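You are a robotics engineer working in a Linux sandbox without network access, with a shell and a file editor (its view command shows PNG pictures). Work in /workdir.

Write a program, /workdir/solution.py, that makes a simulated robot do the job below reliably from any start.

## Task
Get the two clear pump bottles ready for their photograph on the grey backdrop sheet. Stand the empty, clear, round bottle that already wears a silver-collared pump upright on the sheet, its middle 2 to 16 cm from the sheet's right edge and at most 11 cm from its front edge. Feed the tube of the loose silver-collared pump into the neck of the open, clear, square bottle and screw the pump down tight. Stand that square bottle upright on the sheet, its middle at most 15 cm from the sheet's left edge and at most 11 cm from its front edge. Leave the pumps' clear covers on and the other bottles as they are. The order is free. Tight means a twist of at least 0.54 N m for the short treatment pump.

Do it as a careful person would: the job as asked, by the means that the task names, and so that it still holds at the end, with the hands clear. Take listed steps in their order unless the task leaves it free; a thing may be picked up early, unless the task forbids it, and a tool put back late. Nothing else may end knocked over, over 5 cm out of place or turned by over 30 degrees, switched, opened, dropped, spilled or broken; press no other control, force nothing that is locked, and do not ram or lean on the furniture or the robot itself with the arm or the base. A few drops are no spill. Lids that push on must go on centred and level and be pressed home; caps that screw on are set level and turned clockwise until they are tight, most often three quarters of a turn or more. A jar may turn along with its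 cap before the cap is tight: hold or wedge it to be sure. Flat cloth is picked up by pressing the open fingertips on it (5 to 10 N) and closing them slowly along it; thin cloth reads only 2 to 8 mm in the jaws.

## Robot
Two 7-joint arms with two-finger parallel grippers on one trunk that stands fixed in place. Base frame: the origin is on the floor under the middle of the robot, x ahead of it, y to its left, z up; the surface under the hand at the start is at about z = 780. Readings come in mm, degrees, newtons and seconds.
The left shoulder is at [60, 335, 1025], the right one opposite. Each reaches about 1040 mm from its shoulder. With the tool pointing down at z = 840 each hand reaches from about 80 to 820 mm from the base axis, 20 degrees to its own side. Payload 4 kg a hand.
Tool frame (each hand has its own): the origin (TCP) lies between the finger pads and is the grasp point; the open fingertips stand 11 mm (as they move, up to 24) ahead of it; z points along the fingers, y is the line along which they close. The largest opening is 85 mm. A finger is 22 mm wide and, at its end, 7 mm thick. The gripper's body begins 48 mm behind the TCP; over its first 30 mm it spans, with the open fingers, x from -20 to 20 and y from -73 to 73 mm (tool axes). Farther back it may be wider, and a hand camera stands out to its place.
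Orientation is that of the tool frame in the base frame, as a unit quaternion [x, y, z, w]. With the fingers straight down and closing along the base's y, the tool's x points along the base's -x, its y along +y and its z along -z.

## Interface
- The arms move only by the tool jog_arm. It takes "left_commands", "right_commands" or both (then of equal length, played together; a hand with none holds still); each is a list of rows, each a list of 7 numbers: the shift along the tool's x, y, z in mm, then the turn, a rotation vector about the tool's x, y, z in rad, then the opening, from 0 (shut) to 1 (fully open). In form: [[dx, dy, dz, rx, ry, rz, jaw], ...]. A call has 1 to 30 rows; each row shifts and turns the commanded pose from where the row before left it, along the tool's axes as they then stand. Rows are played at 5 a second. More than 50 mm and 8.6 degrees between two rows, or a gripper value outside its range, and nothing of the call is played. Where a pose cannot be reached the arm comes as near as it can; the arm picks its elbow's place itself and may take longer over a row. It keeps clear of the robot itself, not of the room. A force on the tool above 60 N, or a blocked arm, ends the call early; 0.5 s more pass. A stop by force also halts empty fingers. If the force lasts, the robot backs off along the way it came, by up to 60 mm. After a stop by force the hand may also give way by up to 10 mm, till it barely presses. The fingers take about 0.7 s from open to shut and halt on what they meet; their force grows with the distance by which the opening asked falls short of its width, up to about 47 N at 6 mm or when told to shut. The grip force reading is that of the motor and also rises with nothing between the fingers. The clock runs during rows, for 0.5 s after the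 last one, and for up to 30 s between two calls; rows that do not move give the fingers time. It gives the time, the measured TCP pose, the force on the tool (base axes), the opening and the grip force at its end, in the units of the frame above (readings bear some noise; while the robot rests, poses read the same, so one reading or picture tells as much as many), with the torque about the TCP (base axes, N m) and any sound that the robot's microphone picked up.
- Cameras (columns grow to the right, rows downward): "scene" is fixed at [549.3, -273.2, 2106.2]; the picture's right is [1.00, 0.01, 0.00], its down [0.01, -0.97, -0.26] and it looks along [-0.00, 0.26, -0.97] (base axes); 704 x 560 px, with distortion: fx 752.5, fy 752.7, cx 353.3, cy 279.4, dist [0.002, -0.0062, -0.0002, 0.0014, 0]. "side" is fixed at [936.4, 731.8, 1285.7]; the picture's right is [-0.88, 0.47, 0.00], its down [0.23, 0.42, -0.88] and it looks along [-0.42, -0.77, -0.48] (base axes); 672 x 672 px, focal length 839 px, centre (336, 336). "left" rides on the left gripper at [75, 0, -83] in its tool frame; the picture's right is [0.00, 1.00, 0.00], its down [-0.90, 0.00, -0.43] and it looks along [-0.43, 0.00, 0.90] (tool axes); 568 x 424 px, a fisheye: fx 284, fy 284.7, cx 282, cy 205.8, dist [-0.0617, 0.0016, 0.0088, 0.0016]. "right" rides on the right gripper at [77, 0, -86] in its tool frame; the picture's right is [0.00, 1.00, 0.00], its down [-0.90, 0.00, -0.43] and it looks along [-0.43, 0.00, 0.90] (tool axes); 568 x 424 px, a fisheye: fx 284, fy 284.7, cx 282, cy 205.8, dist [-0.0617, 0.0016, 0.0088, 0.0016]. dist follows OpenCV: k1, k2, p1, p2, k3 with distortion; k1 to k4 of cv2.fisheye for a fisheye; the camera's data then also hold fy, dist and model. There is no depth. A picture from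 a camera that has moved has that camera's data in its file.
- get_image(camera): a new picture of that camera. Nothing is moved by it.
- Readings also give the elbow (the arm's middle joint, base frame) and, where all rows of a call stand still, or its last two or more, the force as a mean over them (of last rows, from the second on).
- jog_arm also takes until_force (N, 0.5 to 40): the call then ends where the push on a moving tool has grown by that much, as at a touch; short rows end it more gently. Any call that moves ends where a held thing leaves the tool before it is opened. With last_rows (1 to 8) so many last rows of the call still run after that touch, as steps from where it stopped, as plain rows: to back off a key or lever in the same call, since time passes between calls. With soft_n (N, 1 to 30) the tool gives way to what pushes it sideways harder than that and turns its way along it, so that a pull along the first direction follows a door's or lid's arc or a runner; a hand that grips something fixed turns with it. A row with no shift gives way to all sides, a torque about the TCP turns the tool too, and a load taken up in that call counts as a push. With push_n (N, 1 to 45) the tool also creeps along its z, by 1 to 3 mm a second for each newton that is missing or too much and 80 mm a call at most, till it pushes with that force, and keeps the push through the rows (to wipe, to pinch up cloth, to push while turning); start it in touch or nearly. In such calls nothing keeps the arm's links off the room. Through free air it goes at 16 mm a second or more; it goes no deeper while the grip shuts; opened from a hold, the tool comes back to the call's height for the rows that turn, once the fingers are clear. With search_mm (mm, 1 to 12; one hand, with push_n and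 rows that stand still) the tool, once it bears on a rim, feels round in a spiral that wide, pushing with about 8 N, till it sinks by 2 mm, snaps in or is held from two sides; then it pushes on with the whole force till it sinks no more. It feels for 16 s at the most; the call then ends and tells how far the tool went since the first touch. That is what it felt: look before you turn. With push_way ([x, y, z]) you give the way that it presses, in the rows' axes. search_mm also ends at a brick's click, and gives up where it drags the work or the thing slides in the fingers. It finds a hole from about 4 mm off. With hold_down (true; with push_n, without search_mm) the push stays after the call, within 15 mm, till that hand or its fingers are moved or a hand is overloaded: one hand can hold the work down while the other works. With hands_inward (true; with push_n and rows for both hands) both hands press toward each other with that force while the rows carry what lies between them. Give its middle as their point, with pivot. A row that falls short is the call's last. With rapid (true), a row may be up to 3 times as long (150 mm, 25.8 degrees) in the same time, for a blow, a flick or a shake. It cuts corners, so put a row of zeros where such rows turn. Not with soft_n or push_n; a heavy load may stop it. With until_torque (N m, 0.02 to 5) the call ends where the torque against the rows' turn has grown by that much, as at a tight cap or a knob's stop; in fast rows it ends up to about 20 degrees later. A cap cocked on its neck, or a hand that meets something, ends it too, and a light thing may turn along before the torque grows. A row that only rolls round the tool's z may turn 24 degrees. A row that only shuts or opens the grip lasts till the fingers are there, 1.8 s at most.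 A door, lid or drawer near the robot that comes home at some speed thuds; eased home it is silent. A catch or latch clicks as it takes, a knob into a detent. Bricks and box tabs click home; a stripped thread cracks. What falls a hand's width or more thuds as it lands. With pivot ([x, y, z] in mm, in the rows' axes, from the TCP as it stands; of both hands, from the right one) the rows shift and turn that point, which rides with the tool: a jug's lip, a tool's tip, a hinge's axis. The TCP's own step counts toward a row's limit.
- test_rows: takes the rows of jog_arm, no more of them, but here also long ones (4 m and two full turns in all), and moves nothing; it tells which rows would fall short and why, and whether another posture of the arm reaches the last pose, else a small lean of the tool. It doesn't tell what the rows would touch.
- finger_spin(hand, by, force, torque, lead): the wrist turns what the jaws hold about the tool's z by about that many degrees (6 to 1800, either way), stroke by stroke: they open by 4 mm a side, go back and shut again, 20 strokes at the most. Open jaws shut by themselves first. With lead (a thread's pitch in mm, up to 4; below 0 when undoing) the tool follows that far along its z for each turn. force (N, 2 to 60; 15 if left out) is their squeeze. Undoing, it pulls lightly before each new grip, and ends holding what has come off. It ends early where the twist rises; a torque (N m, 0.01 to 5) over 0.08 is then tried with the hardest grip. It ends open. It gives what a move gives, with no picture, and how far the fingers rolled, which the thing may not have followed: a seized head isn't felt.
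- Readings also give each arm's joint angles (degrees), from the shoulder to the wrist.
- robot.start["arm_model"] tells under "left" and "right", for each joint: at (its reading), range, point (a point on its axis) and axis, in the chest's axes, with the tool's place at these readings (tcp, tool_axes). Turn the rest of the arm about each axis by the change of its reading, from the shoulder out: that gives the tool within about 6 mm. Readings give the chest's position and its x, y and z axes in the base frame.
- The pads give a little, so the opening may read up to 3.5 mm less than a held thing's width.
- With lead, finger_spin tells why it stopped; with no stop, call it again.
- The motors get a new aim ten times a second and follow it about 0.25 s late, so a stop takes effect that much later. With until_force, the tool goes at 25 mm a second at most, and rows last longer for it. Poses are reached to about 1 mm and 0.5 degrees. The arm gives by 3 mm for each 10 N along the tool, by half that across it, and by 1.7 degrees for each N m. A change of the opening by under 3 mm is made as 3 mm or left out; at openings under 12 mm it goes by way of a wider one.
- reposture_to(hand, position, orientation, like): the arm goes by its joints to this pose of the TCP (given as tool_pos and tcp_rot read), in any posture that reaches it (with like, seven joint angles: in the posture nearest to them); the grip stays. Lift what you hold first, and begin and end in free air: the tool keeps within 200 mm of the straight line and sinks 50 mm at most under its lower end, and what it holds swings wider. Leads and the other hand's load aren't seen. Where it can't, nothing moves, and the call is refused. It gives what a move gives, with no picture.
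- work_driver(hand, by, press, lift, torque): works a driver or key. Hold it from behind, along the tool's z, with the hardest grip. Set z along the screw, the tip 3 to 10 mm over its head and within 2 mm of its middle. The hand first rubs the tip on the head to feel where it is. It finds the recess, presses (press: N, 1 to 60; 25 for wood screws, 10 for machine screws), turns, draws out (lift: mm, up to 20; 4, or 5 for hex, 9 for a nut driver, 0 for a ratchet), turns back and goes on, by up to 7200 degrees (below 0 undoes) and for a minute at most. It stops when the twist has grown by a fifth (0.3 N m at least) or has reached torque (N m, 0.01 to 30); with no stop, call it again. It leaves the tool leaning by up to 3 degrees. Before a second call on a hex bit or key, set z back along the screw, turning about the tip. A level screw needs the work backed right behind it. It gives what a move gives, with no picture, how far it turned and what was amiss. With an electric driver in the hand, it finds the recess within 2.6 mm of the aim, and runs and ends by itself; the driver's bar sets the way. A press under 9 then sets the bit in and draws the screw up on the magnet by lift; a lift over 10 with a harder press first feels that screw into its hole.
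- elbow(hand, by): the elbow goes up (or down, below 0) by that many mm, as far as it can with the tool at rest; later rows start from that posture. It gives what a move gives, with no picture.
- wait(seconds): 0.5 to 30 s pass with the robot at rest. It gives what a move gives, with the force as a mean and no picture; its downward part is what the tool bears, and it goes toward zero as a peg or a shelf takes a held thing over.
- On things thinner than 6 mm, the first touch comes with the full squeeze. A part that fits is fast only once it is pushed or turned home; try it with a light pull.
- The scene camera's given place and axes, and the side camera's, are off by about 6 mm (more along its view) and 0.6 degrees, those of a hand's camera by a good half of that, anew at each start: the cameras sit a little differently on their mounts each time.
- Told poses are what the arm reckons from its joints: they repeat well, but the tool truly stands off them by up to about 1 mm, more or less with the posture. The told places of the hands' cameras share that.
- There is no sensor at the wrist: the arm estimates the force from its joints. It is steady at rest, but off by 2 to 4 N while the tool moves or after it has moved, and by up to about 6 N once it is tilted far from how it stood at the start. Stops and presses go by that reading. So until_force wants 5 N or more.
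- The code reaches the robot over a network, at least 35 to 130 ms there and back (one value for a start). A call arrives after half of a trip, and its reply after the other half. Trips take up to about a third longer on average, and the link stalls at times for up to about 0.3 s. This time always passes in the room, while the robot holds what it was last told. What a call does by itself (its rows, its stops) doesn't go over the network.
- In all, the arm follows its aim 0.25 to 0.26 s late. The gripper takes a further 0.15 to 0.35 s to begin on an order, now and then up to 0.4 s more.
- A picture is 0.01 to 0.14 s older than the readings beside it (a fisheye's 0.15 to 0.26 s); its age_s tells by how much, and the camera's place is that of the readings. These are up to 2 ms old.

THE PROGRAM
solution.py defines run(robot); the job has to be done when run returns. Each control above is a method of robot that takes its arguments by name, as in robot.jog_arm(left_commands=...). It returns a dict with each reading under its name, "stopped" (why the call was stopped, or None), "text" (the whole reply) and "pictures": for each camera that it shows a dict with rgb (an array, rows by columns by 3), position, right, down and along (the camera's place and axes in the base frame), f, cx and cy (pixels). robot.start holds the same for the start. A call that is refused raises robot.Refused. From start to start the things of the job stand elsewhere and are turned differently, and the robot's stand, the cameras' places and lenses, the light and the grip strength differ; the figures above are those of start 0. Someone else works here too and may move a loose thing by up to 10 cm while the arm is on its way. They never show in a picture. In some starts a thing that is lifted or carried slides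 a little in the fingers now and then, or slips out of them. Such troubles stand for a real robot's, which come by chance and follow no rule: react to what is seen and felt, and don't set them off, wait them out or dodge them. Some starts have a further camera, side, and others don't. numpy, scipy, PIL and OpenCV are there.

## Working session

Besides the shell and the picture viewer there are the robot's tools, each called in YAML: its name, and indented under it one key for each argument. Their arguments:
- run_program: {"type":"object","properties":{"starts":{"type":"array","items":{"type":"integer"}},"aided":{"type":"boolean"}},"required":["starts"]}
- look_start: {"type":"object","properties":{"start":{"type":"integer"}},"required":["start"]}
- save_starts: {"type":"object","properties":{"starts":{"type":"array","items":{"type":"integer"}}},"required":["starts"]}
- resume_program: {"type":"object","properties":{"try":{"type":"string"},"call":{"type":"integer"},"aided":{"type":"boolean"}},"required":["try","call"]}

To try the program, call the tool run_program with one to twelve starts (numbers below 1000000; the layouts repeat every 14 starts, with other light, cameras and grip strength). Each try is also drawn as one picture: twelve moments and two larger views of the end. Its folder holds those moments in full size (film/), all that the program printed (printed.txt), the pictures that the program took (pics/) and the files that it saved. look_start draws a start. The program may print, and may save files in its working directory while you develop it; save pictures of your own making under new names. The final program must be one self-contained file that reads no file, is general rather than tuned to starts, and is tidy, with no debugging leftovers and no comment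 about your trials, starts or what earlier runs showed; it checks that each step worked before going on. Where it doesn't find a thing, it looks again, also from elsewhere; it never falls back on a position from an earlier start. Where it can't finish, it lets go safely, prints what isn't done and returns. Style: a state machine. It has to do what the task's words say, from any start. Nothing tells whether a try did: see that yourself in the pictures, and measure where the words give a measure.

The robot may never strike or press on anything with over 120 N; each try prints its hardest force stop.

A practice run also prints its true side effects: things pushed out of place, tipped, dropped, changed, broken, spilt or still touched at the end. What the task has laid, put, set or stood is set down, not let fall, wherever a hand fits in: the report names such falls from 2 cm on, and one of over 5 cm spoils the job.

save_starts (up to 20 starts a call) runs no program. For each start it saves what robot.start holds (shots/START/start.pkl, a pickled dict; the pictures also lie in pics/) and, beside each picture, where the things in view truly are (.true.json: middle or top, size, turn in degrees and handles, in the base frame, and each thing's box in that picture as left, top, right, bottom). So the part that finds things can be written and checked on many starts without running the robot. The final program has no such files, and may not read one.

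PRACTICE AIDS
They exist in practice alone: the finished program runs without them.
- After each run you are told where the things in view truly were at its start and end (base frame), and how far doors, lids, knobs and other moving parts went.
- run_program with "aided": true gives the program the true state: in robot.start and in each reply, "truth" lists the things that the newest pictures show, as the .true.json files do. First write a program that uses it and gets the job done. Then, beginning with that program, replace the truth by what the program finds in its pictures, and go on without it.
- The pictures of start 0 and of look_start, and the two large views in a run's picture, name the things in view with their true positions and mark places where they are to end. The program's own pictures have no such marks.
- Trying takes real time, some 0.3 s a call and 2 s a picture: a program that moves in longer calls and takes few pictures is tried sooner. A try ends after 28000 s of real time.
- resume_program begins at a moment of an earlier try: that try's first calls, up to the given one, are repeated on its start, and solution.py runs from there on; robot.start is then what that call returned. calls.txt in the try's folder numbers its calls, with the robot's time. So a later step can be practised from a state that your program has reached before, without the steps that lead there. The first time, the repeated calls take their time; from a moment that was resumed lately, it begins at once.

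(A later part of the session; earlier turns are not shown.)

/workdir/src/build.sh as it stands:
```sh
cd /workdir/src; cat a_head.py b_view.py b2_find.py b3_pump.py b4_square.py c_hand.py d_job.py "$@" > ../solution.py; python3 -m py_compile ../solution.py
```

```bash
cd /workdir/src; cat d_job.py
```

```text
# --------------------------------------------------------------------------------------- job

HOLD_HEADING = -70.0    # of the left hand on the square bottle
FEED_HEADING = 30.0     # of the right hand on the pump
PICK_PITCH = 110.0      # what is picked up lying at this pitch stands upright at 90 less
PICK_HEIGHT = 27.0      # of the TCP over the table, with the fingertips just clear of it
JAW = 62.0              # the opening with which a hand comes to a thing


def lying_grasp(point, heading, pitch):
    """The pose whose fingers point through a low point and end just above the table."""
    rise = TABLE + PICK_HEIGHT - point[2]
    return backed(Pose(point, heading, pitch), rise / math.sin(math.radians(pitch)))


def viewpoint(hand, thing, grasp):
    """A pose on the way to a grasp from which the camera sees all of the thing."""
    middle = thing.collar - 25 * thing.axis
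    for pitch in range(int(min(grasp.pitch, 90)), 14, -5):
        sight = unit(way(grasp.heading) * math.tan(math.radians(82 - pitch)) - UP)
        pose = holding(middle - 200 * sight, hand.camera, grasp.heading, pitch)
        if hand.reaches(pose):
            return pose
    return backed(grasp, 90)


class Job:
    """The state machine: each state is a method that returns the next one. A state that finds
    that its step has not worked raises a Setback, which leads to `recover`."""

    MOST_SETBACKS = 14
    MOST_STATES = 100

    def __init__(self, robot):
        self.rig = Rig(robot)
        self.left, self.right = Hand(self.rig, 'left'), Hand(self.rig, 'right')
        self.sheet = None
        self.seen = {}          # the things as last seen, by kind
        self.known = {}         # the same, with those that the last survey missed
        self.clutter = np.zeros((0, 3))
        self.misses = 0         # of surveys; each sends the hands to other stations
        self.kind = None        # what the present step is about
        self.neck = None        # of the square bottle while it is held for its pump
        self.backdrop = None    # the left camera's view of that, without the pump
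        self.reseatings = 0
        self.screwed = False

    def run(self):
        state, setbacks = self.survey, 0
        for _ in range(self.MOST_STATES):
            try:
                state = state()
            except Setback as setback:
                print(f'{state.__name__}: {setback}')
                state, setbacks = self.recover, setbacks + 1
            if state is None:
                print('Both bottles stand ready on the sheet.')
                return
            if setbacks > self.MOST_SETBACKS:
                break
        self.give_up()

    # Looking and deciding

    def survey(self):
        views = self.overview()
        self.sheet = self.sheet or find_sheet(views)
        if self.sheet is None:
            self.misses += 1
            raise Setback('the sheet is not in sight')
        self.known.update(self.seen)
        self.seen = self.find_things(views)
        self.clutter = find_clutter(views, self.sheet, self.seen.values())
        if not self.screwed:
            self.need(OPEN)
            return self.fetch_square if self.upright_grasp(self.need(PUMP)) else self.move_lying
        for kind in (SQUARE, ROUND):
            thing = self.need(kind)
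            if not is_standing(thing):
                return self.stand_lying if self.upright_grasp(thing) else self.move_lying
            if not self.in_place(thing):
                return self.move_standing
        return None

    def overview(self):
        """A near and a far view of the table from each hand."""
        views = []
        for hand in sorted((self.left, self.right), key=lambda hand: hand.sign * hand.pos[1]):
            hand.go_home(self.misses)
        for hand in (self.left, self.right):
            views.append(hand.look())
            hand.move(hand.station(self.misses, 116.0))
            views.append(hand.look())
        return views

    def find_things(self, views):
        """The things of the job, by kind. The loose pump is told from the round bottle by its
        lack of walls, and the two finished bottles from each other by where they were."""
        def misfit(kind, thing):
            if thing is None:
                return 0.0
            if not self.screwed:
                return (walls(views, thing) - 0.06) * (1 if kind == PUMP else -1)
            return apart(thing.collar, self.known[kind].collar) if kind in self.known else 150.0

        low = (self.sheet.front - 290, self.sheet.right - 90)
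        high = (self.sheet.front + 240, self.sheet.left + 30)
        kinds, pair = (SQUARE if self.screwed else PUMP, ROUND), (find_pumps(views, low, high) + [None] * 2)[:2]
        pair = min(pair, pair[::-1], key=lambda order: sum(map(misfit, kinds, order)))
        things = [best_view(views, resting(kind, thing.collar, thing.axis))[1]
                  for kind, thing in zip(kinds, pair) if thing]
        if not self.screwed:
            things += find_open(views, low, (self.sheet.front + 120, high[1]))
        return {thing.kind: thing for thing in things}

    def need(self, kind):
        if kind not in self.seen:
            self.misses += 1
            raise Setback(f'the {kind.name} is not in sight')
        self.kind = kind
        return self.seen[kind]

    def obstacles(self, but):
        return np.vstack([self.clutter, *(surface(thing) for kind, thing in self.seen.items() if kind != but)])

    def headroom(self, kind, start, end, margin=35.0):
        """How far a thing must be lifted to pass over whatever is near its way."""
        points = self.obstacles(kind)
        near = apart(points[:, None], np.linspace(start, end, 40)).min(1) < margin
        return 12.0 + points[near, 2].max(initial=TABLE) - TABLE

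    def work_spot(self):
        return np.array([np.clip(self.sheet.front - 100, 555, 575), 30.0, TABLE])

    def goal(self, kind):
        """Where a bottle's collar is to end: in the middle of its zone, if there is room."""
        y = self.sheet.left - 82 if kind == SQUARE else self.sheet.right + 87
        middle = np.array([self.sheet.front + 58, y, TABLE + kind.length])
        spots = middle + grid(span(24, 12), span(40, 10), [0])
        room = apart(spots[:, None], self.obstacles(kind)).min(1, initial=55)
        return spots[np.argmax(room - 0.1 * apart(spots, middle))]

    def in_place(self, thing):
        x, y, _ = thing.collar
        inward = self.sheet.left - y if thing.kind == SQUARE else y - self.sheet.right
        return is_standing(thing) and 24 < x - self.sheet.front < 98 and 32 < inward < 138

    # Plans for a grasp: each gives the hand and its pose, or None

    def upright_grasp(self, thing):
        """A grasp on a lying thing with which it can be turned upright. The loose pump must also
        lie clear of the hand that will be holding the bottle."""
        hand, across = self.left if thing.kind == SQUARE else self.right, np.cross(thing.axis, UP)
        sweep = [thing.collar + along * thing.axis + aside * across
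                 for along, aside in ((-110, 0), (-20, 72), (-20, -72), (160, 60), (160, -60))]
        if thing.kind == PUMP and max(point[1] for point in sweep) > self.work_spot()[1] - 40:
            return None
        pose = lying_grasp(grip_point(thing), hand.wound(heading_of(thing.axis)), PICK_PITCH)
        if hand.reaches(backed(pose, 62)) and hand.reaches(pose):
            return (hand, pose) if hand.fits(pose, JAW, self.obstacles(thing.kind)) else None
        return None

    def any_grasp(self, thing):
        """The steepest grasp on a lying thing that a hand has reach and room for."""
        obstacles = self.obstacles(thing.kind)
        for hand in (self.left, self.right) if thing.kind == SQUARE else (self.right, self.left):
            for pitch, turn in grid(range(90, 29, -5), (0, 180)):
                pose = lying_grasp(grip_point(thing), hand.wound(heading_of(thing.axis) + turn), pitch)
                if hand.reaches(backed(pose, 62)) and hand.reaches(pose) and hand.fits(pose, JAW, obstacles):
                    return hand, pose
        return None

    def top_grasp(self, bottle):
        """A grasp from above on two faces of the open bottle."""
        for lean in sorted(span(40, 10), key=abs):
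            pose = Pose(grip_point(bottle), nearest(bottle.yaw, -145, 90), 90 + lean)
            if self.left.reaches(backed(pose, 62)):
                return self.left, pose
        return None

    def collar_grasp(self, bottle):
        """A slanting grasp on the collar of a standing bottle."""
        hand = self.left if bottle.kind == SQUARE else self.right
        pose = holding(bottle.collar, 8 * UP, heading_of(bottle.collar - hand.shoulder), 30.0)
        return (hand, pose) if hand.reaches(pose) else None

    # Taking and moving things

    def take(self, kind, planner, gap=None):
        """Comes to a thing, looking until it is seen to stay put, and grips it; returns the hand."""
        def plan():
            found = planner(self.seen[kind])
            if found is None:
                raise Setback(f'the {kind.name} cannot be taken where it is')
            return found

        hand, grasp = plan()
        for attempt in range(5):
            before = self.seen[kind]
            hand.travel(viewpoint(hand, before, grasp), jaw=JAW)
            thing = find_again(hand.look(), before)
            if thing is None:
                raise Setback(f'the {kind.name} is not where it was')
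            self.seen[kind] = thing
            chosen, grasp = plan()
            if chosen is not hand:
                raise Setback(f'the {kind.name} now needs the other hand')
            if apart(before.collar, thing.collar) < 15 and before.axis @ thing.axis > 0.97:
                hand.move(backed(grasp, 62))
                if attempt > 1 or still_there(hand.look(), thing):
                    break
        else:
            raise Setback(f'the {kind.name} does not stay put')
        hand.move(backed(grasp, 36))
        if hand.feel(grasp, force=8):
            raise Setback(f'something is in the way to the {kind.name}')
        hand.grasp(thing, gap)
        return hand

    def carry(self, hand, rest):
        """Takes the load low over the table to a pose and sets it down there."""
        here = hand.pose
        lift = self.headroom(hand.load.kind, here.pos, rest.pos) * UP
        hand.move(shifted(here, lift), shifted(rest, lift), shifted(rest, 10 * UP), stride=22)
        hand.touch_down(rest)
        self.seen[hand.load.kind] = hand.held()
        hand.release(JAW)
        hand.move(hand.drawn_in(shifted(rest, 75 * UP)))

    def carry_square(self, spot):
        """Stands the open bottle on a spot, its faces square to the holding hand's heading."""
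        hand = self.take(OPEN, self.top_grasp)
        self.carry(hand, Pose(spot + (OPEN.length + OPEN.grip) * UP, HOLD_HEADING - 90, hand.pose.pitch))

    def move_lying(self):
        """Lays a thing where its hand can take it the right way."""
        kind = self.kind
        if kind == PUMP and self.any_grasp(self.seen[kind]) is None:
            return self.make_room
        hand = self.take(kind, self.any_grasp)
        side, thing, choices = 1 if kind == SQUARE else -1, self.seen[kind], []
        headings = (180, 140, 100) if kind == PUMP else (-20 * side, 180, -90 * side)
        for heading, x, y in grid(headings, (550, 490), (170, 230, 110, 290)):
            laid = resting(kind, np.array([x, side * y, 0]) - kind.grip * way(heading), way(heading))
            turned = hand.wound(hand.pose.heading + heading - heading_of(thing.axis))
            rest = lying_grasp(grip_point(laid), turned, hand.pose.pitch)
            room = apart(surface(laid)[:, None], self.obstacles(kind)).min(initial=99)
            if room > 25 and hand.reaches(rest) and hand.fits(rest, JAW, self.obstacles(kind)):
                choices.append((self.upright_grasp(laid) is not None, rest))
        if not choices:
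            raise Setback(f'there is no room to lay the {kind.name}')
        self.carry(hand, max(choices, key=score_of)[1])
        return self.survey

    def make_room(self):
        """Takes the open bottle away from the pump."""
        y = self.seen[PUMP].collar[1]
        self.carry_square(np.array([self.work_spot()[0], y + (200 if y < 120 else -200), TABLE]))
        return self.survey

    # Joining the pump to the square bottle

    def fetch_square(self):
        self.carry_square(self.work_spot())
        return self.hold_square

    def hold_square(self):
        """Grips the bottle from the side. With the grasp that brought it, that centres it both ways."""
        hand, foot, ahead = self.left, self.work_spot(), way(HOLD_HEADING)
        grasp = Pose(foot - 5 * ahead + 55 * UP, HOLD_HEADING, 10.0)
        hand.move(Pose(foot - 70 * ahead + 170 * UP, HOLD_HEADING, 60.0),
                  shifted(grasp, 15 * UP - 50 * ahead), jaw=70)
        fit, bottle = fit_open(hand.look(), foot, 9.0)
        if fit < 2.3 or abs((bottle.collar - foot) @ ahead) > 6:
            raise Setback('the square bottle has left the work spot')
        hand.move(grasp)
        hand.grasp(resting(OPEN, foot, UP))
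        self.seen[OPEN] = hand.held()
        self.neck, self.backdrop = self.seen[OPEN].collar, hand.look()
        return self.fetch_pump

    def fetch_pump(self):
        hand = self.take(PUMP, self.upright_grasp)
        hand.move(shifted(hand.pose, 60 * UP), hand.upright(self.neck + [0, -110, 130], FEED_HEADING + 20))
        return self.feed_tube

    def feed_tube(self):
        """Brings the tip of the bent tube over the neck by sight, and lowers it into the bottle."""
        hand, tip = self.right, -PUMP.length * UP       # the tube's tip, from the collar
        for height in (16, 6, 6, 6, 6):
            aim = self.neck + height * UP
            hand.move(hand.upright(aim - tip, FEED_HEADING))
            seen = find_tip(self.left.look(), self.backdrop, hand.look(), aim)
            if seen is None:
                raise Setback('the tip of the tube is not in sight')
            tip = tip + np.minimum(seen - aim, [np.inf, np.inf, 2.5])
            if height < 10 and apart(seen, aim) < 2.5 and seen[2] < aim[2] + 4:
                break
        hand.move(hand.upright(aim - tip, FEED_HEADING))
        if hand.feel(hand.upright(self.neck - 14 * UP - tip, FEED_HEADING),
                     hand.upright(self.neck + (17 - PUMP.length - tip[2]) * UP, FEED_HEADING)):
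            raise Setback('the tube did not go into the neck')
        return self.seat_pump

    def seat_pump(self):
        """Levels and centres the collar as its tube tells, and feels it onto the neck."""
        hand = self.right
        fit, pump = fit_tube(self.left.look(), hand.held(), way(FEED_HEADING))
        if fit < 0.35:
            raise Setback('the tube is not seen in the bottle')
        hand.note(pump)
        hand.move(hand.upright(np.array([*self.neck[:2], pump.collar[2]]), FEED_HEADING))
        self.press_pump()
        hand.move(backed(hand.pose, 50),
                  Pose(self.neck + 85 * UP - 50 * way(FEED_HEADING), FEED_HEADING + 30, 60.0),
                  Pose(self.neck + 75 * UP, FEED_HEADING + 90, 90.0))
        return self.screw

    def press_pump(self):
        self.right.jog([[0] * 6] * 3, push_n=8, search_mm=4, push_way=(-UP @ self.right.axes).tolist())
        self.right.release(50)

    def collar_height(self):
        """How far the collar's middle is above the neck's rim: about 9 when it rests on the rim,
        -1 when it is seated and -6 when it is tight. None if it is not seen sitting level."""
        fit, pump = fit_upright(self.left.look(), Thing(PUMP, self.neck + 2 * UP, UP), HOLD_HEADING, (11, 3, 3, 4))
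        return pump.collar[2] - self.neck[2] if fit > 2.5 else None

    def tube_is_in(self):
        fit, _ = fit_tube(self.left.look(), Thing(PUMP, self.neck + 5 * UP, UP), way(HOLD_HEADING + 90))
        return fit > 0.35

    def grip_collar(self, height, heading):
        """Takes the collar on the neck from above, reaching down past the cover."""
        hand = self.right
        hand.travel(Pose(self.neck + 75 * UP, heading, 90.0), jaw=50)
        if hand.feel(Pose(self.neck + (height + 16.5) * UP, heading, 90.0), force=8):
            raise Setback('something is in the way to the collar')
        hand.shut(PUMP.gap, 'collar')

    def leave_collar(self):
        self.right.release(50)
        self.right.move(Pose(self.neck + 75 * UP, self.right.pose.heading, 90.0))

    def spin(self, by, **options):
        reply = self.rig.call('finger_spin', hand='right', by=by, force=25, lead=math.copysign(3.2, by), **options)
        self.right.turned = self.right.pose.heading
        return reply['stopped'] or ''

    def screw(self):
        before = self.collar_height()
        if before is None or before > 3:
            return self.reseat
        self.grip_collar(before, FEED_HEADING + 90)
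        tight = 'torque asked' in (self.spin(1080, torque=0.7) or self.spin(720, torque=0.7))
        self.leave_collar()
        after = self.collar_height()
        if after is None or after > max(before - 2.5, -4.2):
            return self.unscrew
        if not tight:
            raise Setback('the pump did not come tight')
        self.screwed = True
        self.seen[SQUARE] = resting(SQUARE, self.seen.pop(OPEN).collar, UP)
        del self.seen[PUMP]
        self.left.note(self.seen[SQUARE])
        self.right.move(Pose(self.neck + [-60, -200, 135], 20.0, 90.0))
        self.neck = None
        return self.stand_square

    def unscrew(self):
        """Frees a pump that has not gone down its thread."""
        self.grip_collar(self.collar_height() or 0.0, FEED_HEADING)
        self.spin(-540)
        self.leave_collar()
        return self.reseat

    def reseat(self):
        """Levels a cocked collar by gripping it, each time another way, and feels it onto the neck."""
        if not self.tube_is_in():
            raise Setback('the pump is not on the bottle')
        height = self.collar_height()
        self.reseatings += 1
        self.grip_collar(11.0 if height is None else height, FEED_HEADING + (20, 90)[self.reseatings % 2])
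        self.right.move(shifted(self.right.pose, 3 * UP))
        self.press_pump()
        self.leave_collar()
        return self.screw

    # Standing the bottles

    def stand_square(self):
        hand, goal, collar = self.left, self.goal(SQUARE), self.left.held().collar
        corner = np.array([min(collar[0], self.sheet.front - 40), goal[1] - 20, goal[2]])
        lift = max(self.headroom(SQUARE, collar, corner), self.headroom(SQUARE, corner, goal)) * UP
        hand.move(shifted(hand.pose, lift), hand.upright(corner + lift, -55.0),
                  hand.upright(goal + lift, -40.0), stride=22)
        self.stand(hand, goal)
        return self.survey

    def stand_lying(self):
        hand = self.take(self.kind, self.upright_grasp)
        goal, heading = self.goal(self.kind), -45.0 * hand.sign
        lift = (18 + self.headroom(self.kind, hand.pos, goal)) * UP
        hand.move(shifted(hand.pose, lift + 30 * UP), hand.upright(goal + lift - 40 * way(heading), heading),
                  hand.upright(goal + lift, heading))
        self.stand(hand, goal)
        return self.survey

    def move_standing(self):
        hand, goal = self.take(self.kind, self.collar_grasp, PUMP.gap), self.goal(self.kind)
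        lift = self.headroom(self.kind, hand.pos, goal) * UP
        hand.move(shifted(hand.pose, lift), hand.upright(goal + lift, -45.0 * hand.sign), stride=22)
        self.stand(hand, goal)
        return self.survey

    def stand(self, hand, goal):
        """Sets a bottle down, and lets it go once the other hand has seen that it is upright."""
        other, heading = self.right if hand is self.left else self.left, hand.pose.heading
        facing = heading + 90 * hand.sign
        lookout = holding(on_table(goal) - 260 * way(facing) + 320 * UP, other.camera, facing, 30.0)
        for _ in range(3):
            rest = hand.upright(goal, heading)
            hand.move(shifted(rest, 14 * UP))
            hand.touch_down(rest)
            hand.origin = hand.pose
            other.move(lookout)
            fit, bottle = fit_upright(other.look(), hand.held(), facing, (8, 14, 0, 14))
            if fit < 3.0 or bottle.axis[2] > math.cos(math.radians(3.0)):
                break
            hand.note(bottle)
        self.seen[hand.load.kind] = hand.held()
        hand.release(70)
        hand.move(shifted(hand.pose, 15 * UP - 70 * way(heading)))

    # Setbacks

    def recover(self):
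        """Lets things come to rest and empties the hands, unless the pump is already on the bottle."""
        self.rig.call('wait', seconds=1.5)
        self.right.put_back()
        self.right.go_home()
        if self.neck is not None and self.left.load and self.tube_is_in():
            return self.screw
        self.left.put_back()
        self.neck = None
        return self.survey

    def give_up(self):
        for hand in (self.right, self.left):
            try:
                hand.put_back()
                hand.go_home()
            except Setback as setback:
                print(f'give_up: {setback}')
        if not self.screwed:
            print('Not done: the pump is not screwed tight onto the square bottle.')
        for kind in (SQUARE, ROUND):
            if kind not in self.seen or not self.in_place(self.seen[kind]):
                print(f'Not done: the {kind.name} was not seen standing in its place.')


def run(robot):
    Job(robot).run()
```

```bash
cd /workdir; sh src/build.sh z_aid.py; ls runs | tail -5; wc -l solution.py
```

```text
013_start13
013_start14
013_start6
013_start7
013_start9
1312 solution.py
```

run_program:
  starts: [0,1,2]
  aided: true

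```text
start 0: the program ran to its end; ended at 309 s after 139 calls; force stops 0; side effects: none; picture: runs/014_start0/film.png
truly, at the start (base frame, mm): round bottle middle [758.0, -34.0, 799.0], turned 103.0 degrees; backdrop's right end top [718.0, -165.0, 780.0], turned -90.0 degrees; square bottle middle [567.0, 110.0, 838.0], turned 72.0 degrees; backdrop's left end top [718.0, 268.0, 780.0], turned -90.0 degrees; overcap middle [487.0, -121.0, 794.0], turned -89.0 degrees; clear square bottle pump head middle [485.0, -121.0, 794.0], slid to -0.0 (shut 0.0, open 5.0); short treatment pump middle [553.0, -121.0, 794.0], turned -89.0 degrees; round bottle middle [717.0, 111.0, 799.0], turned 2.0 degrees
truly, at the end (base frame, mm): round bottle middle [717.0, -162.0, 843.0], turned 57.0 degrees; backdrop's right end top [718.0, -165.0, 780.0], turned -90.0 degrees; square bottle middle [715.0, 265.0, 838.0], turned 49.0 degrees; backdrop's left end top [718.0, 268.0, 780.0], turned -90.0 degrees; overcap middle [717.0, -162.0, 923.0], turned 57.0 degrees; clear round bottle pump head middle [717.0, -162.0, 925.0], slid to -0.0 (shut 0.0, open 5.0); treatment pump middle [717.0, -162.0, 853.0], turned 57.0 degrees; overcap middle [715.0, 265.0, 915.0], turned -109.0 degrees; clear square bottle pump head middle [715.0, 266.0, 917.0], slid to -0.0 (shut 0.0, open 5.0); short treatment pump middle [715.0, 265.0, 849.0], turned -109.0 degrees; round bottle middle [717.0, 111.0, 799.0], turned 2.0 degrees; round bottle middle [755.0, 111.0, 799.0], turned 2.0 degrees; round bottle middle [793.0, 112.0, 799.0], turned 1.0 degrees; round bottle middle [830.0, 114.0, 799.0], turned -179.0 degrees; overcap middle [827.0, -447.0, 927.0], turned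 -90.0 degrees; clear lotion sample bottle pump head middle [827.0, -447.0, 929.0], slid to -0.0 (shut 0.0, open 5.0)
truly, parts that move: clear square bottle pump head slides from 0 (shut) to 5 (open) mm: -0 at the start, -0 to -0 on the way, -0 at the end; clear lotion sample bottle pump head slides from 0 (shut) to 5 (open) mm: -0 at the start, -0 to -0 on the way, -0 at the end; clear round bottle pump head slides from 0 (shut) to 5 (open) mm: -0 at the start, -0 to -0 on the way, -0 at the end
Both bottles stand ready on the sheet. t=309 13 states []

start 1: the program ran to its end; ended at 287 s after 139 calls; force stops 0; side effects: none; picture: runs/014_start1/film.png
truly, at the start (base frame, mm): round bottle middle [758.0, -84.0, 799.0], turned 103.0 degrees; backdrop's right end top [718.0, -215.0, 780.0], turned -90.0 degrees; square bottle middle [573.0, 49.0, 838.0], turned 141.0 degrees; backdrop's left end top [718.0, 218.0, 780.0], turned -90.0 degrees; overcap middle [487.0, -154.0, 793.0], turned -90.0 degrees; clear square bottle pump head middle [485.0, -154.0, 793.0], slid to -0.0 (shut 0.0, open 5.0); short treatment pump middle [553.0, -154.0, 793.0], turned -90.0 degrees; round bottle middle [717.0, 61.0, 799.0], turned 2.0 degrees; round bottle middle [755.0, 61.0, 799.0], turned 2.0 degrees
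truly, at the end (base frame, mm): round bottle middle [717.0, -212.0, 843.0], turned 56.0 degrees; backdrop's right end top [718.0, -215.0, 780.0], turned -90.0 degrees; square bottle middle [718.0, 217.0, 838.0], turned 140.0 degrees; backdrop's left end top [718.0, 218.0, 780.0], turned -90.0 degrees; overcap middle [717.0, -212.0, 923.0], turned 56.0 degrees; clear round bottle pump head middle [717.0, -212.0, 925.0], slid to -0.0 (shut 0.0, open 5.0); overcap middle [718.0, 217.0, 915.0], turned -40.0 degrees; clear square bottle pump head middle [718.0, 217.0, 917.0], slid to -0.0 (shut 0.0, open 5.0); treatment pump middle [717.0, -212.0, 853.0], turned 56.0 degrees; short treatment pump middle [718.0, 217.0, 849.0], turned -40.0 degrees; round bottle middle [717.0, 61.0, 799.0], turned 2.0 degrees; round bottle middle [755.0, 61.0, 799.0], turned 2.0 degrees; round bottle middle [793.0, 62.0, 799.0], turned 1.0 degrees; round bottle middle [830.0, 64.0, 799.0], turned -179.0 degrees; slim bottle middle [795.0, 360.0, 854.0], turned -90.0 degrees; slim bottle middle [785.0, 425.0, 854.0], turned -90.0 degrees
truly, parts that move: clear square bottle pump head slides from 0 (shut) to 5 (open) mm: -0 at the start, -0 to -0 on the way, -0 at the end; clear round bottle pump head slides from 0 (shut) to 5 (open) mm: -0 at the start, -0 to -0 on the way, -0 at the end; clear lotion sample bottle pump head slides from 0 (shut) to 5 (open) mm: -0 at the start, -0 to -0 on the way, -0 at the end
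Both bottles stand ready on the sheet. t=287 13 states []

start 2: the program ran to its end; ended at 401 s after 205 calls; force stops 0; side effects: none; picture: runs/014_start2/film.png
truly, at the start (base frame, mm): round bottle middle [758.0, -84.0, 799.0], turned 103.0 degrees; backdrop's right end top [718.0, -215.0, 780.0], turned -90.0 degrees; square bottle middle [550.0, 62.0, 838.0], turned 9.0 degrees; backdrop's left end top [718.0, 218.0, 780.0], turned -90.0 degrees; clear square bottle pump head middle [485.0, -171.0, 794.0], slid to -0.0 (shut 0.0, open 5.0); overcap middle [487.0, -171.0, 794.0], turned -89.0 degrees; short treatment pump middle [553.0, -171.0, 794.0], turned -89.0 degrees; overcap middle [827.0, -497.0, 927.0], turned -90.0 degrees; clear lotion sample bottle pump head middle [827.0, -497.0, 929.0], slid to -0.0 (shut 0.0, open 5.0)
truly, at the end (base frame, mm): round bottle middle [717.0, -214.0, 843.0], turned 56.0 degrees; backdrop's right end top [718.0, -215.0, 780.0], turned -90.0 degrees; square bottle middle [717.0, 218.0, 838.0], turned 49.0 degrees; backdrop's left end top [718.0, 218.0, 780.0], turned -90.0 degrees; overcap middle [717.0, -214.0, 923.0], turned 56.0 degrees; clear round bottle pump head middle [717.0, -214.0, 925.0], slid to -0.0 (shut 0.0, open 5.0); overcap middle [717.0, 218.0, 915.0], turned -163.0 degrees; clear square bottle pump head middle [717.0, 218.0, 917.0], slid to -0.0 (shut 0.0, open 5.0); treatment pump middle [717.0, -214.0, 853.0], turned 56.0 degrees; short treatment pump middle [717.0, 218.0, 849.0], turned -163.0 degrees; round bottle middle [717.0, 61.0, 799.0], turned 2.0 degrees; round bottle middle [755.0, 61.0, 799.0], turned 2.0 degrees; round bottle middle [793.0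, 62.0, 799.0], turned 1.0 degrees; round bottle middle [830.0, 64.0, 799.0], turned -179.0 degrees; slim bottle middle [795.0, 360.0, 854.0], turned -90.0 degrees; slim bottle middle [785.0, 425.0, 854.0], turned -90.0 degrees
truly, parts that move: clear square bottle pump head slides from 0 (shut) to 5 (open) mm: -0 at the start, -0 to -0 on the way, -0 at the end; clear lotion sample bottle pump head slides from 0 (shut) to 5 (open) mm: -0 at the start, -0 to -0 on the way, -0 at the end; clear round bottle pump head slides from 0 (shut) to 5 (open) mm: -0 at the start, -0 to -0 on the way, -0 at the end
t52 fetch_pump SLID short treatment pump [-179.    4.   57.] now [557.0, -88.0, 796.0] 151.0 91 hands [128, 235]
t52 fetch_pump SETBACK the loose pump slipped out of the right hand
Both bottles stand ready on the sheet. t=401 20 states []
```

```bash
cd /workdir; cut -c1-210 runs/014_start0/log.txt | grep -v "in hand" | sed 's/ J \[[^]]*\]//' | head -230
```

```text
== survey
t2 r [ 441.2 -128.3 1039.9] 180 90 F [-0.1, 0.0, 0.1] gap 85.1   
t3 r [ 560.3 -182.9 1074.2] 180 88 F [-0.9, 0.8, 1.0] gap 85.1   
t4 l [ 407.6  212.4 1133.6] -180 90 F [-0.2, -0.1, -0.4] gap 85.1   
t6 l [ 568.5  141.7 1064.1] -180 88 F [-1.3, -0.7, -0.2] gap 85.1   
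  pic 1 left
t8 l [ 604.3  141.5 1113.5] -180 116 F [-0.2, -0.8, 0.9] gap 85.1   
  pic 2 left
  pic 3 right
t10 r [ 592.6 -182.7 1117.2] 180 116 F [-1.8, 1.5, -1.7] gap 85.1   
  pic 4 right
    find_sheet (658.00, 348.00, -250.00)
    walls 0.00045051426
    walls 0.24354136
    walls 0.24354136
    walls 0.00045051426
    find_things (loose pump [ 509.5 -120.2  793.5] [-57.  -0.   0.], round bottle [811.5 -20.  799. ] [56. 13.  0.], open square bottle [566.  110.5 896. ] [ 0.  0. 57.] -18)
== fetch_square
t19 l [581.7 162.4 976.2] -108 90 F [0.0, -2.0, 2.4] gap 62.4   
  pic 5 left
    find_again open square bottle [567.  108.5 896. ] [ 0.  0. 57.] -18
t21 l [566.5 108.  930. ] -109 90 F [-0.2, -1.4, 0.7] gap 62.4   
  pic 6 left
    fit_open (3.4600198, open square bottle [566.5 108.5 896. ] [ 0.  0. 57.] -18)
    still_there True
t22 l [568.  109.1 904.4] -109 90 F [-0.3, -2.0, 0.4] gap 62.4   
t24 l [566.6 108.5 868.2] -109 90 F [0.4, -2.4, 2.6] gap 62.4   
t26 l [566.6 108.5 868.5] -109 90 F [0.8, -1.3, 1.2] gap 36.5   
t29 l [557.9  29.7 878.3] -160 90 F [1.6, 0.0, 1.4] gap 36.5   
t31 l [558.1  30.4 869. ] -160 90 F [-0.6, -2.7, 2.4] gap 36.5 stopped in row 6 (left hand): the force on the tool changed by as much as was asked; the c  
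t32 l [558.1  30.4 869. ] -160 90 F [-0.7, -2.7, 2.3] gap 62.4   
t33 l [557.6  29.6 942.8] -160 90 F [0.0, -0.4, 1.8] gap 62.4   
== hold_square
t38 l [539.2  81.4 849.9] -70 10 F [-0.7, -1.8, 3.7] gap 70.4   
  pic 7 left
    fit_open (3.382092, open square bottle [562.   26.5 896. ] [ 0.  0. 57.] 24)
t40 l [555.8  34.5 835.1] -70 10 F [-2.5, -1.5, 1.9] gap 70.4   
t41 l [555.7  34.5 835.1] -70 10 F [-2.8, -1.6, 2.0] gap 36.5   
  pic 8 left
== fetch_pump
t44 r [ 579.6 -122.9  907.9] 180 90 F [-1.4, 0.8, 0.9] gap 62.4   
  pic 9 right
    walls -0.0021022037
    fit_resting (4.8122625, loose pump [ 510.  -121.   793.5] [-57.   1.   0.])
    find_again loose pump [ 510.  -121.   793.5] [-57.   1.   0.]
t47 r [ 481.9 -120.7  865.8] 179 110 F [0.5, 1.1, -1.8] gap 62.4   
  pic 10 right
    fit_resting (4.394345, thing with a pump [ 510.4 -121.   793.5] [-57.   0.   0.])
    still_there True
t48 r [ 491.4 -120.8  840.8] 179 110 F [-1.3, 1.6, -0.6] gap 62.4   
t50 r [ 502.4 -120.5  806.5] 179 110 F [-1.1, 0.8, 1.1] gap 62.4   
t52 r [ 502.5 -120.5  806.9] 179 110 F [-1.2, 0.9, 1.3] gap 27.2   
t56 r [ 544.7  -93.7 1017.2] 63 29 F [-4.4, -0.7, -1.6] gap 27.2   
t58 r [ 549.5  -91.1 1033.9] 50 20 F [-3.3, -0.1, -2.7] gap 27.2   
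== feed_tube
t60 r [ 545.6   23.8 1022.1] 30 20 F [-4.3, 0.6, -2.7] gap 27.2   
  pic 11 left
  pic 12 right
    find_tip [561.6  34.5 911.5] aim [557.6  29.9 912. ]
t62 r [ 542.    18.6 1012.7] 30 20 F [-4.0, 1.3, -1.6] gap 27.2   
  pic 13 left
  pic 14 right
    find_tip [556.9  29.  901.1] aim [557.6  29.9 902. ]
t63 r [ 543.    18.9 1014.2] 30 20 F [-4.2, 0.4, -2.1] gap 27.2   
t68 r [545.9  23.1 921.8] 30 20 F [-3.4, 0.1, -1.8] gap 27.2   
== seat_pump
  pic 15 left
    fit_tube (0.7488516, loose pump [558.4  30.3 914.4] [ 1.  1. 57.])
t69 r [544.6  22.1 921.7] 30 19 F [-3.6, 1.4, -1.5] gap 27.2   
t88 r [545.1  22.2 902.7] 29 18 F [-3.3, 4.0, 4.8] gap 27.2   
t90 r [545.4  22.4 902.9] 29 18 F [-3.4, 1.1, -2.8] gap 49.9   
t96 r [557.8  28.  965.3] 120 90 F [-1.9, 0.4, 1.0] gap 49.9   
t97 r [557.6  29.9 971. ] 120 90 F [-0.5, 1.5, -0.8] gap 49.9   
== screw
  pic 16 left
    fit_upright (3.8756297, loose pump [558.4  26.4 895.5] [-0. -0. 57.])
    collar_height -0.50
t99 r [557.5  29.8 971. ] 120 90 F [-0.3, 1.3, -0.9] gap 49.9   
t102 r [557.   29.5 911.8] 120 90 F [-1.0, 0.8, 0.7] gap 49.6   
t103 r [556.7  29.4 912.6] 120 90 F [-1.7, 1.4, 0.7] gap 27.2   
t149 r [556.6  28.9 908.8] -5 90 F [-0.9, 0.9, 0.0] gap 40.3 the twist at the wrist rose to the torque asked for  529.0
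t150 r [556.5  28.9 908.8] -5 90 F [-0.8, 1.0, 0.1] gap 50.6   
t151 r [558.3  29.6 971.4] -5 90 F [-0.9, 0.2, 0.6] gap 50.6   
  pic 17 left
    fit_upright (4.129124, loose pump [558.2  28.5 891. ] [ 0.  0. 57.])
    collar_height -5.00
t154 r [ 496.6 -170.2 1030.4] 20 90 F [-1.0, 1.7, -0.4] gap 50.6   
== stand_square
t158 l [712.4 269.7 846.6] -40 10 F [-1.7, -3.9, 1.3] gap 35.8   
t159 l [712.  268.5 848.7] -40 10 F [-1.0, -2.4, 3.2] gap 35.8   
t162 l [711.8 269.  835.6] -40 10 F [-2.3, -2.0, 4.0] gap 35.8 stopped in row 8 (left hand): the force on the tool changed by as much as was asked; the c  
t164 r [569.8  95.8 995.4] 50 30 F [-3.4, 0.0, -0.9] gap 50.6   
  pic 18 right
    fit_upright (5.1087985, square bottle [716.2 265.3 891.8] [-0.  0. 57.])
t166 l [711.8 269.  835.6] -40 10 F [-2.4, -2.4, 4.1] gap 70.1   
t167 l [658.3 314.2 850.2] -40 10 F [0.5, -5.0, 0.7] gap 70.1   
== survey
t169 r [ 498.8 -182.7 1044.2] 50 70 F [-1.0, 1.8, -0.3] gap 50.6   
t176 r [ 559.4 -182.4 1074.3] 180 88 F [-1.6, 0.4, -0.8] gap 50.6   
t177 r [ 559.4 -182.3 1074.4] 180 88 F [-1.5, 0.4, -0.7] gap 50.6   
t178 r [ 560.9 -183.  1073.8] 180 88 F [-0.9, 1.0, -0.1] gap 85.1   
t182 l [ 509.4  141.1 1035.4] -40 70 F [1.7, -2.4, 0.1] gap 70.1   
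t190 l [ 568.5  141.5 1064.5] -180 88 F [0.1, -1.7, 1.4] gap 70.1   
t190 l [ 568.5  141.4 1064.6] -180 88 F [0.2, -2.3, 0.3] gap 70.1   
t192 l [ 569.4  141.5 1064.6] -180 88 F [-0.2, -1.9, 0.7] gap 85.1   
  pic 19 left
t194 l [ 604.   141.2 1112.9] -180 116 F [-1.8, -2.4, 0.2] gap 85.1   
  pic 20 left
  pic 21 right
t196 r [ 592.1 -183.6 1116.8] 180 116 F [-1.3, 2.0, -2.4] gap 85.1   
  pic 22 right
    find_things (square bottle [711.5 263.5 890.7] [ 0.  0. 57.], round bottle [811.3 -20.2 799. ] [56. 13.  0.])
== move_lying
t202 r [ 686.1  -74.2 1025.4] 53 79 F [-1.5, 0.3, 0.6] gap 62.4   
t205 r [715.1 -40.4 898.3] 14 75 F [-1.6, 1.0, -0.7] gap 62.4   
  pic 23 right
    walls 0.5352638
    fit_resting (5.47493, round bottle [814.1 -20.9 799. ] [56. 13.  0.])
    find_again round bottle [814.1 -20.9 799. ] [56. 13.  0.]
t206 r [750.  -35.5 866.4] 13 75 F [-1.0, 0.2, 0.5] gap 62.4   
  pic 24 right
    fit_resting (3.7609394, thing with a pump [818.5 -20.9 799. ] [56. 13.  0.])
    still_there True
t208 r [758.1 -34.7 842.3] 13 75 F [-0.6, 1.2, -1.0] gap 62.4   
t210 r [766.2 -31.  807.9] 13 75 F [-1.6, 0.8, -0.1] gap 62.4   
t212 r [766.1 -31.4 807.6] 13 75 F [-1.8, 0.8, 0.1] gap 35.5   
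t216 r [ 547.7 -171.   817.5] 20 75 F [-0.8, 1.5, -0.4] gap 35.5   
t218 r [ 547.9 -170.9  807. ] 20 75 F [-2.1, 1.2, 4.3] gap 35.5 stopped in row 6 (right hand): the force on the tool changed by as much as was asked; the   
t219 r [ 548.  -170.9  807. ] 20 75 F [-1.4, 1.6, 0.0] gap 62.4   
t220 r [ 548.  -170.3  882. ] 20 75 F [-0.7, 1.2, -1.8] gap 62.4   
== survey
t222 l [ 604.2  140.8 1112.8] -180 90 F [2.9, -2.1, 0.6] gap 85.1   
t223 l [ 568.   142.3 1064.2] -180 88 F [2.8, -1.9, 1.7] gap 85.1   
t225 r [ 547.9 -170.1  995.4] 20 75 F [-1.6, 0.5, -1.2] gap 62.4   
t230 r [ 559.8 -181.3 1070.5] 173 87 F [-0.6, 1.2, -0.7] gap 85.1   
t231 r [ 560.  -182.6 1073.9] 180 88 F [-0.9, 1.5, -1.6] gap 85.1   
  pic 25 left
t232 l [ 604.3  141.6 1113. ] -180 116 F [-2.7, -0.3, -1.3] gap 85.1   
  pic 26 left
  pic 27 right
t234 r [ 592.8 -182.8 1116.9] 180 116 F [-2.0, 1.6, -1.8] gap 85.1   
  pic 28 right
    find_things (square bottle [710.5 264.  890.7] [ 0.  0. 57.], round bottle [ 592.2 -154.4  799. ] [54. 20.  0.])
== stand_lying
t242 r [ 541.  -176.8 1024.5] 58 90 F [-0.1, 0.5, 0.0] gap 62.4   
t244 r [ 525.  -175.2  913.4] 20 90 F [-0.9, 0.4, 0.3] gap 62.4   
  pic 29 right
    walls 0.581367
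    fit_resting (5.315463, round bottle [ 592.4 -155.1  799. ] [54. 19.  0.])
    find_again round bottle [ 592.4 -155.1  799. ] [54. 19.  0.]
t246 r [ 571.  -162.6  865.5] 19 110 F [-0.8, -0.1, 1.6] gap 62.4   
  pic 30 right
    fit_resting (2.8442771, thing with a pump [ 595.  -153.6  799. ] [55. 16.  0.])
    still_there False
t249 r [ 526.  -175.8  913.7] 19 90 F [-1.7, 1.3, 0.5] gap 62.4   
  pic 31 right
    walls 0.57691157
    fit_resting (5.2592134, round bottle [ 596.  -153.2  799. ] [54. 20.  0.])
    find_again round bottle [ 596.  -153.2  799. ] [54. 20.  0.]
t251 r [ 573.8 -161.2  865.7] 20 110 F [-0.5, -0.3, 1.1] gap 62.4   
  pic 32 right
    fit_resting (2.7754362, thing with a pump [ 594.5 -152.8  799. ] [55. 17.  0.])
    still_there False
t254 r [ 529.3 -174.7  913.1] 20 90 F [-0.8, 0.9, -0.2] gap 62.4   
  pic 33 right
    walls 0.5669543
    fit_resting (5.3624573, round bottle [ 593.1 -154.4  799. ] [54. 20.  0.])
    find_again round bottle [ 593.1 -154.4  799. ] [54. 20.  0.]
t255 r [ 572.  -161.6  865.2] 20 110 F [-0.3, 0.3, 0.8] gap 62.4   
t256 r [ 563.1 -166.1  840.8] 20 110 F [-1.2, 0.2, 0.8] gap 62.4   
t259 r [ 551.6 -169.   807.4] 20 110 F [-1.2, 0.3, 0.8] gap 62.4   
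t260 r [ 551.1 -169.   807.8] 20 110 F [-1.4, 0.0, 0.3] gap 35.5   
t264 r [ 709.7 -169.   884.8] 45 20 F [-4.2, 1.2, -1.9] gap 35.5   
t265 r [ 710.3 -168.7  870. ] 45 20 F [-4.2, 0.8, -1.2] gap 35.5   
t267 r [ 710.4 -168.8  855.3] 45 20 F [-5.2, 0.1, -0.4] gap 35.5 stopped in row 8 (right hand): the force on the tool changed by as much as was asked; the   
t273 l [558.7  -8.  982.7] -45 30 F [-0.4, -2.1, 1.9] gap 85.1   
t274 l [558.6  -8.4 982.6] -45 30 F [-0.1, -2.3, 2.5] gap 85.1   
  pic 34 left
    fit_upright (5.5576553, round bottle [ 717.1 -162.6  902.2] [ 0. -0. 57.])
t275 r [ 710.5 -169.1  855.3] 45 20 F [-4.2, 0.8, -2.0] gap 70.4   
t277 r [ 660.4 -217.8  870.1] 45 20 F [-3.5, 1.3, -2.5] gap 70.4   
== survey
t280 l [ 508.7  142.1 1034. ] -45 69 F [0.3, -1.9, 0.8] gap 85.1   
t289 l [ 569.2  141.1 1064.7] -180 88 F [0.5, -4.6, 1.0] gap 85.1   
t290 l [ 569.1  141.2 1064.9] -180 88 F [0.5, -4.6, 1.0] gap 85.1   
t291 l [ 568.   141.1 1064. ] -180 88 F [1.1, -1.1, 1.3] gap 85.1   
t294 r [ 500.1 -183.  1044.5] 45 70 F [-2.2, -0.2, -0.5] gap 70.4   
t302 r [ 560.1 -182.2 1074.1] 180 88 F [-1.1, 0.0, -0.8] gap 70.4   
t304 r [ 560.1 -182.3 1074.1] 180 88 F [-1.2, 0.1, -0.8] gap 70.4   
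t305 r [ 560.2 -183.3 1074.1] 180 88 F [-0.9, 0.7, -0.9] gap 85.1   
  pic 35 left
t307 l [ 605.1  142.5 1113.5] -180 116 F [-2.7, -0.4, -1.0] gap 85.1   
  pic 36 left
  pic 37 right
t309 r [ 592.  -182.8 1117.9] 180 116 F [-1.2, 2.6, -2.2] gap 85.1   
  pic 38 right
    find_things (square bottle [711.  264.  890.7] [ 0.  0. 57.], round bottle [ 713.5 -160.5  899.8] [ 0.  0. 57.])
```

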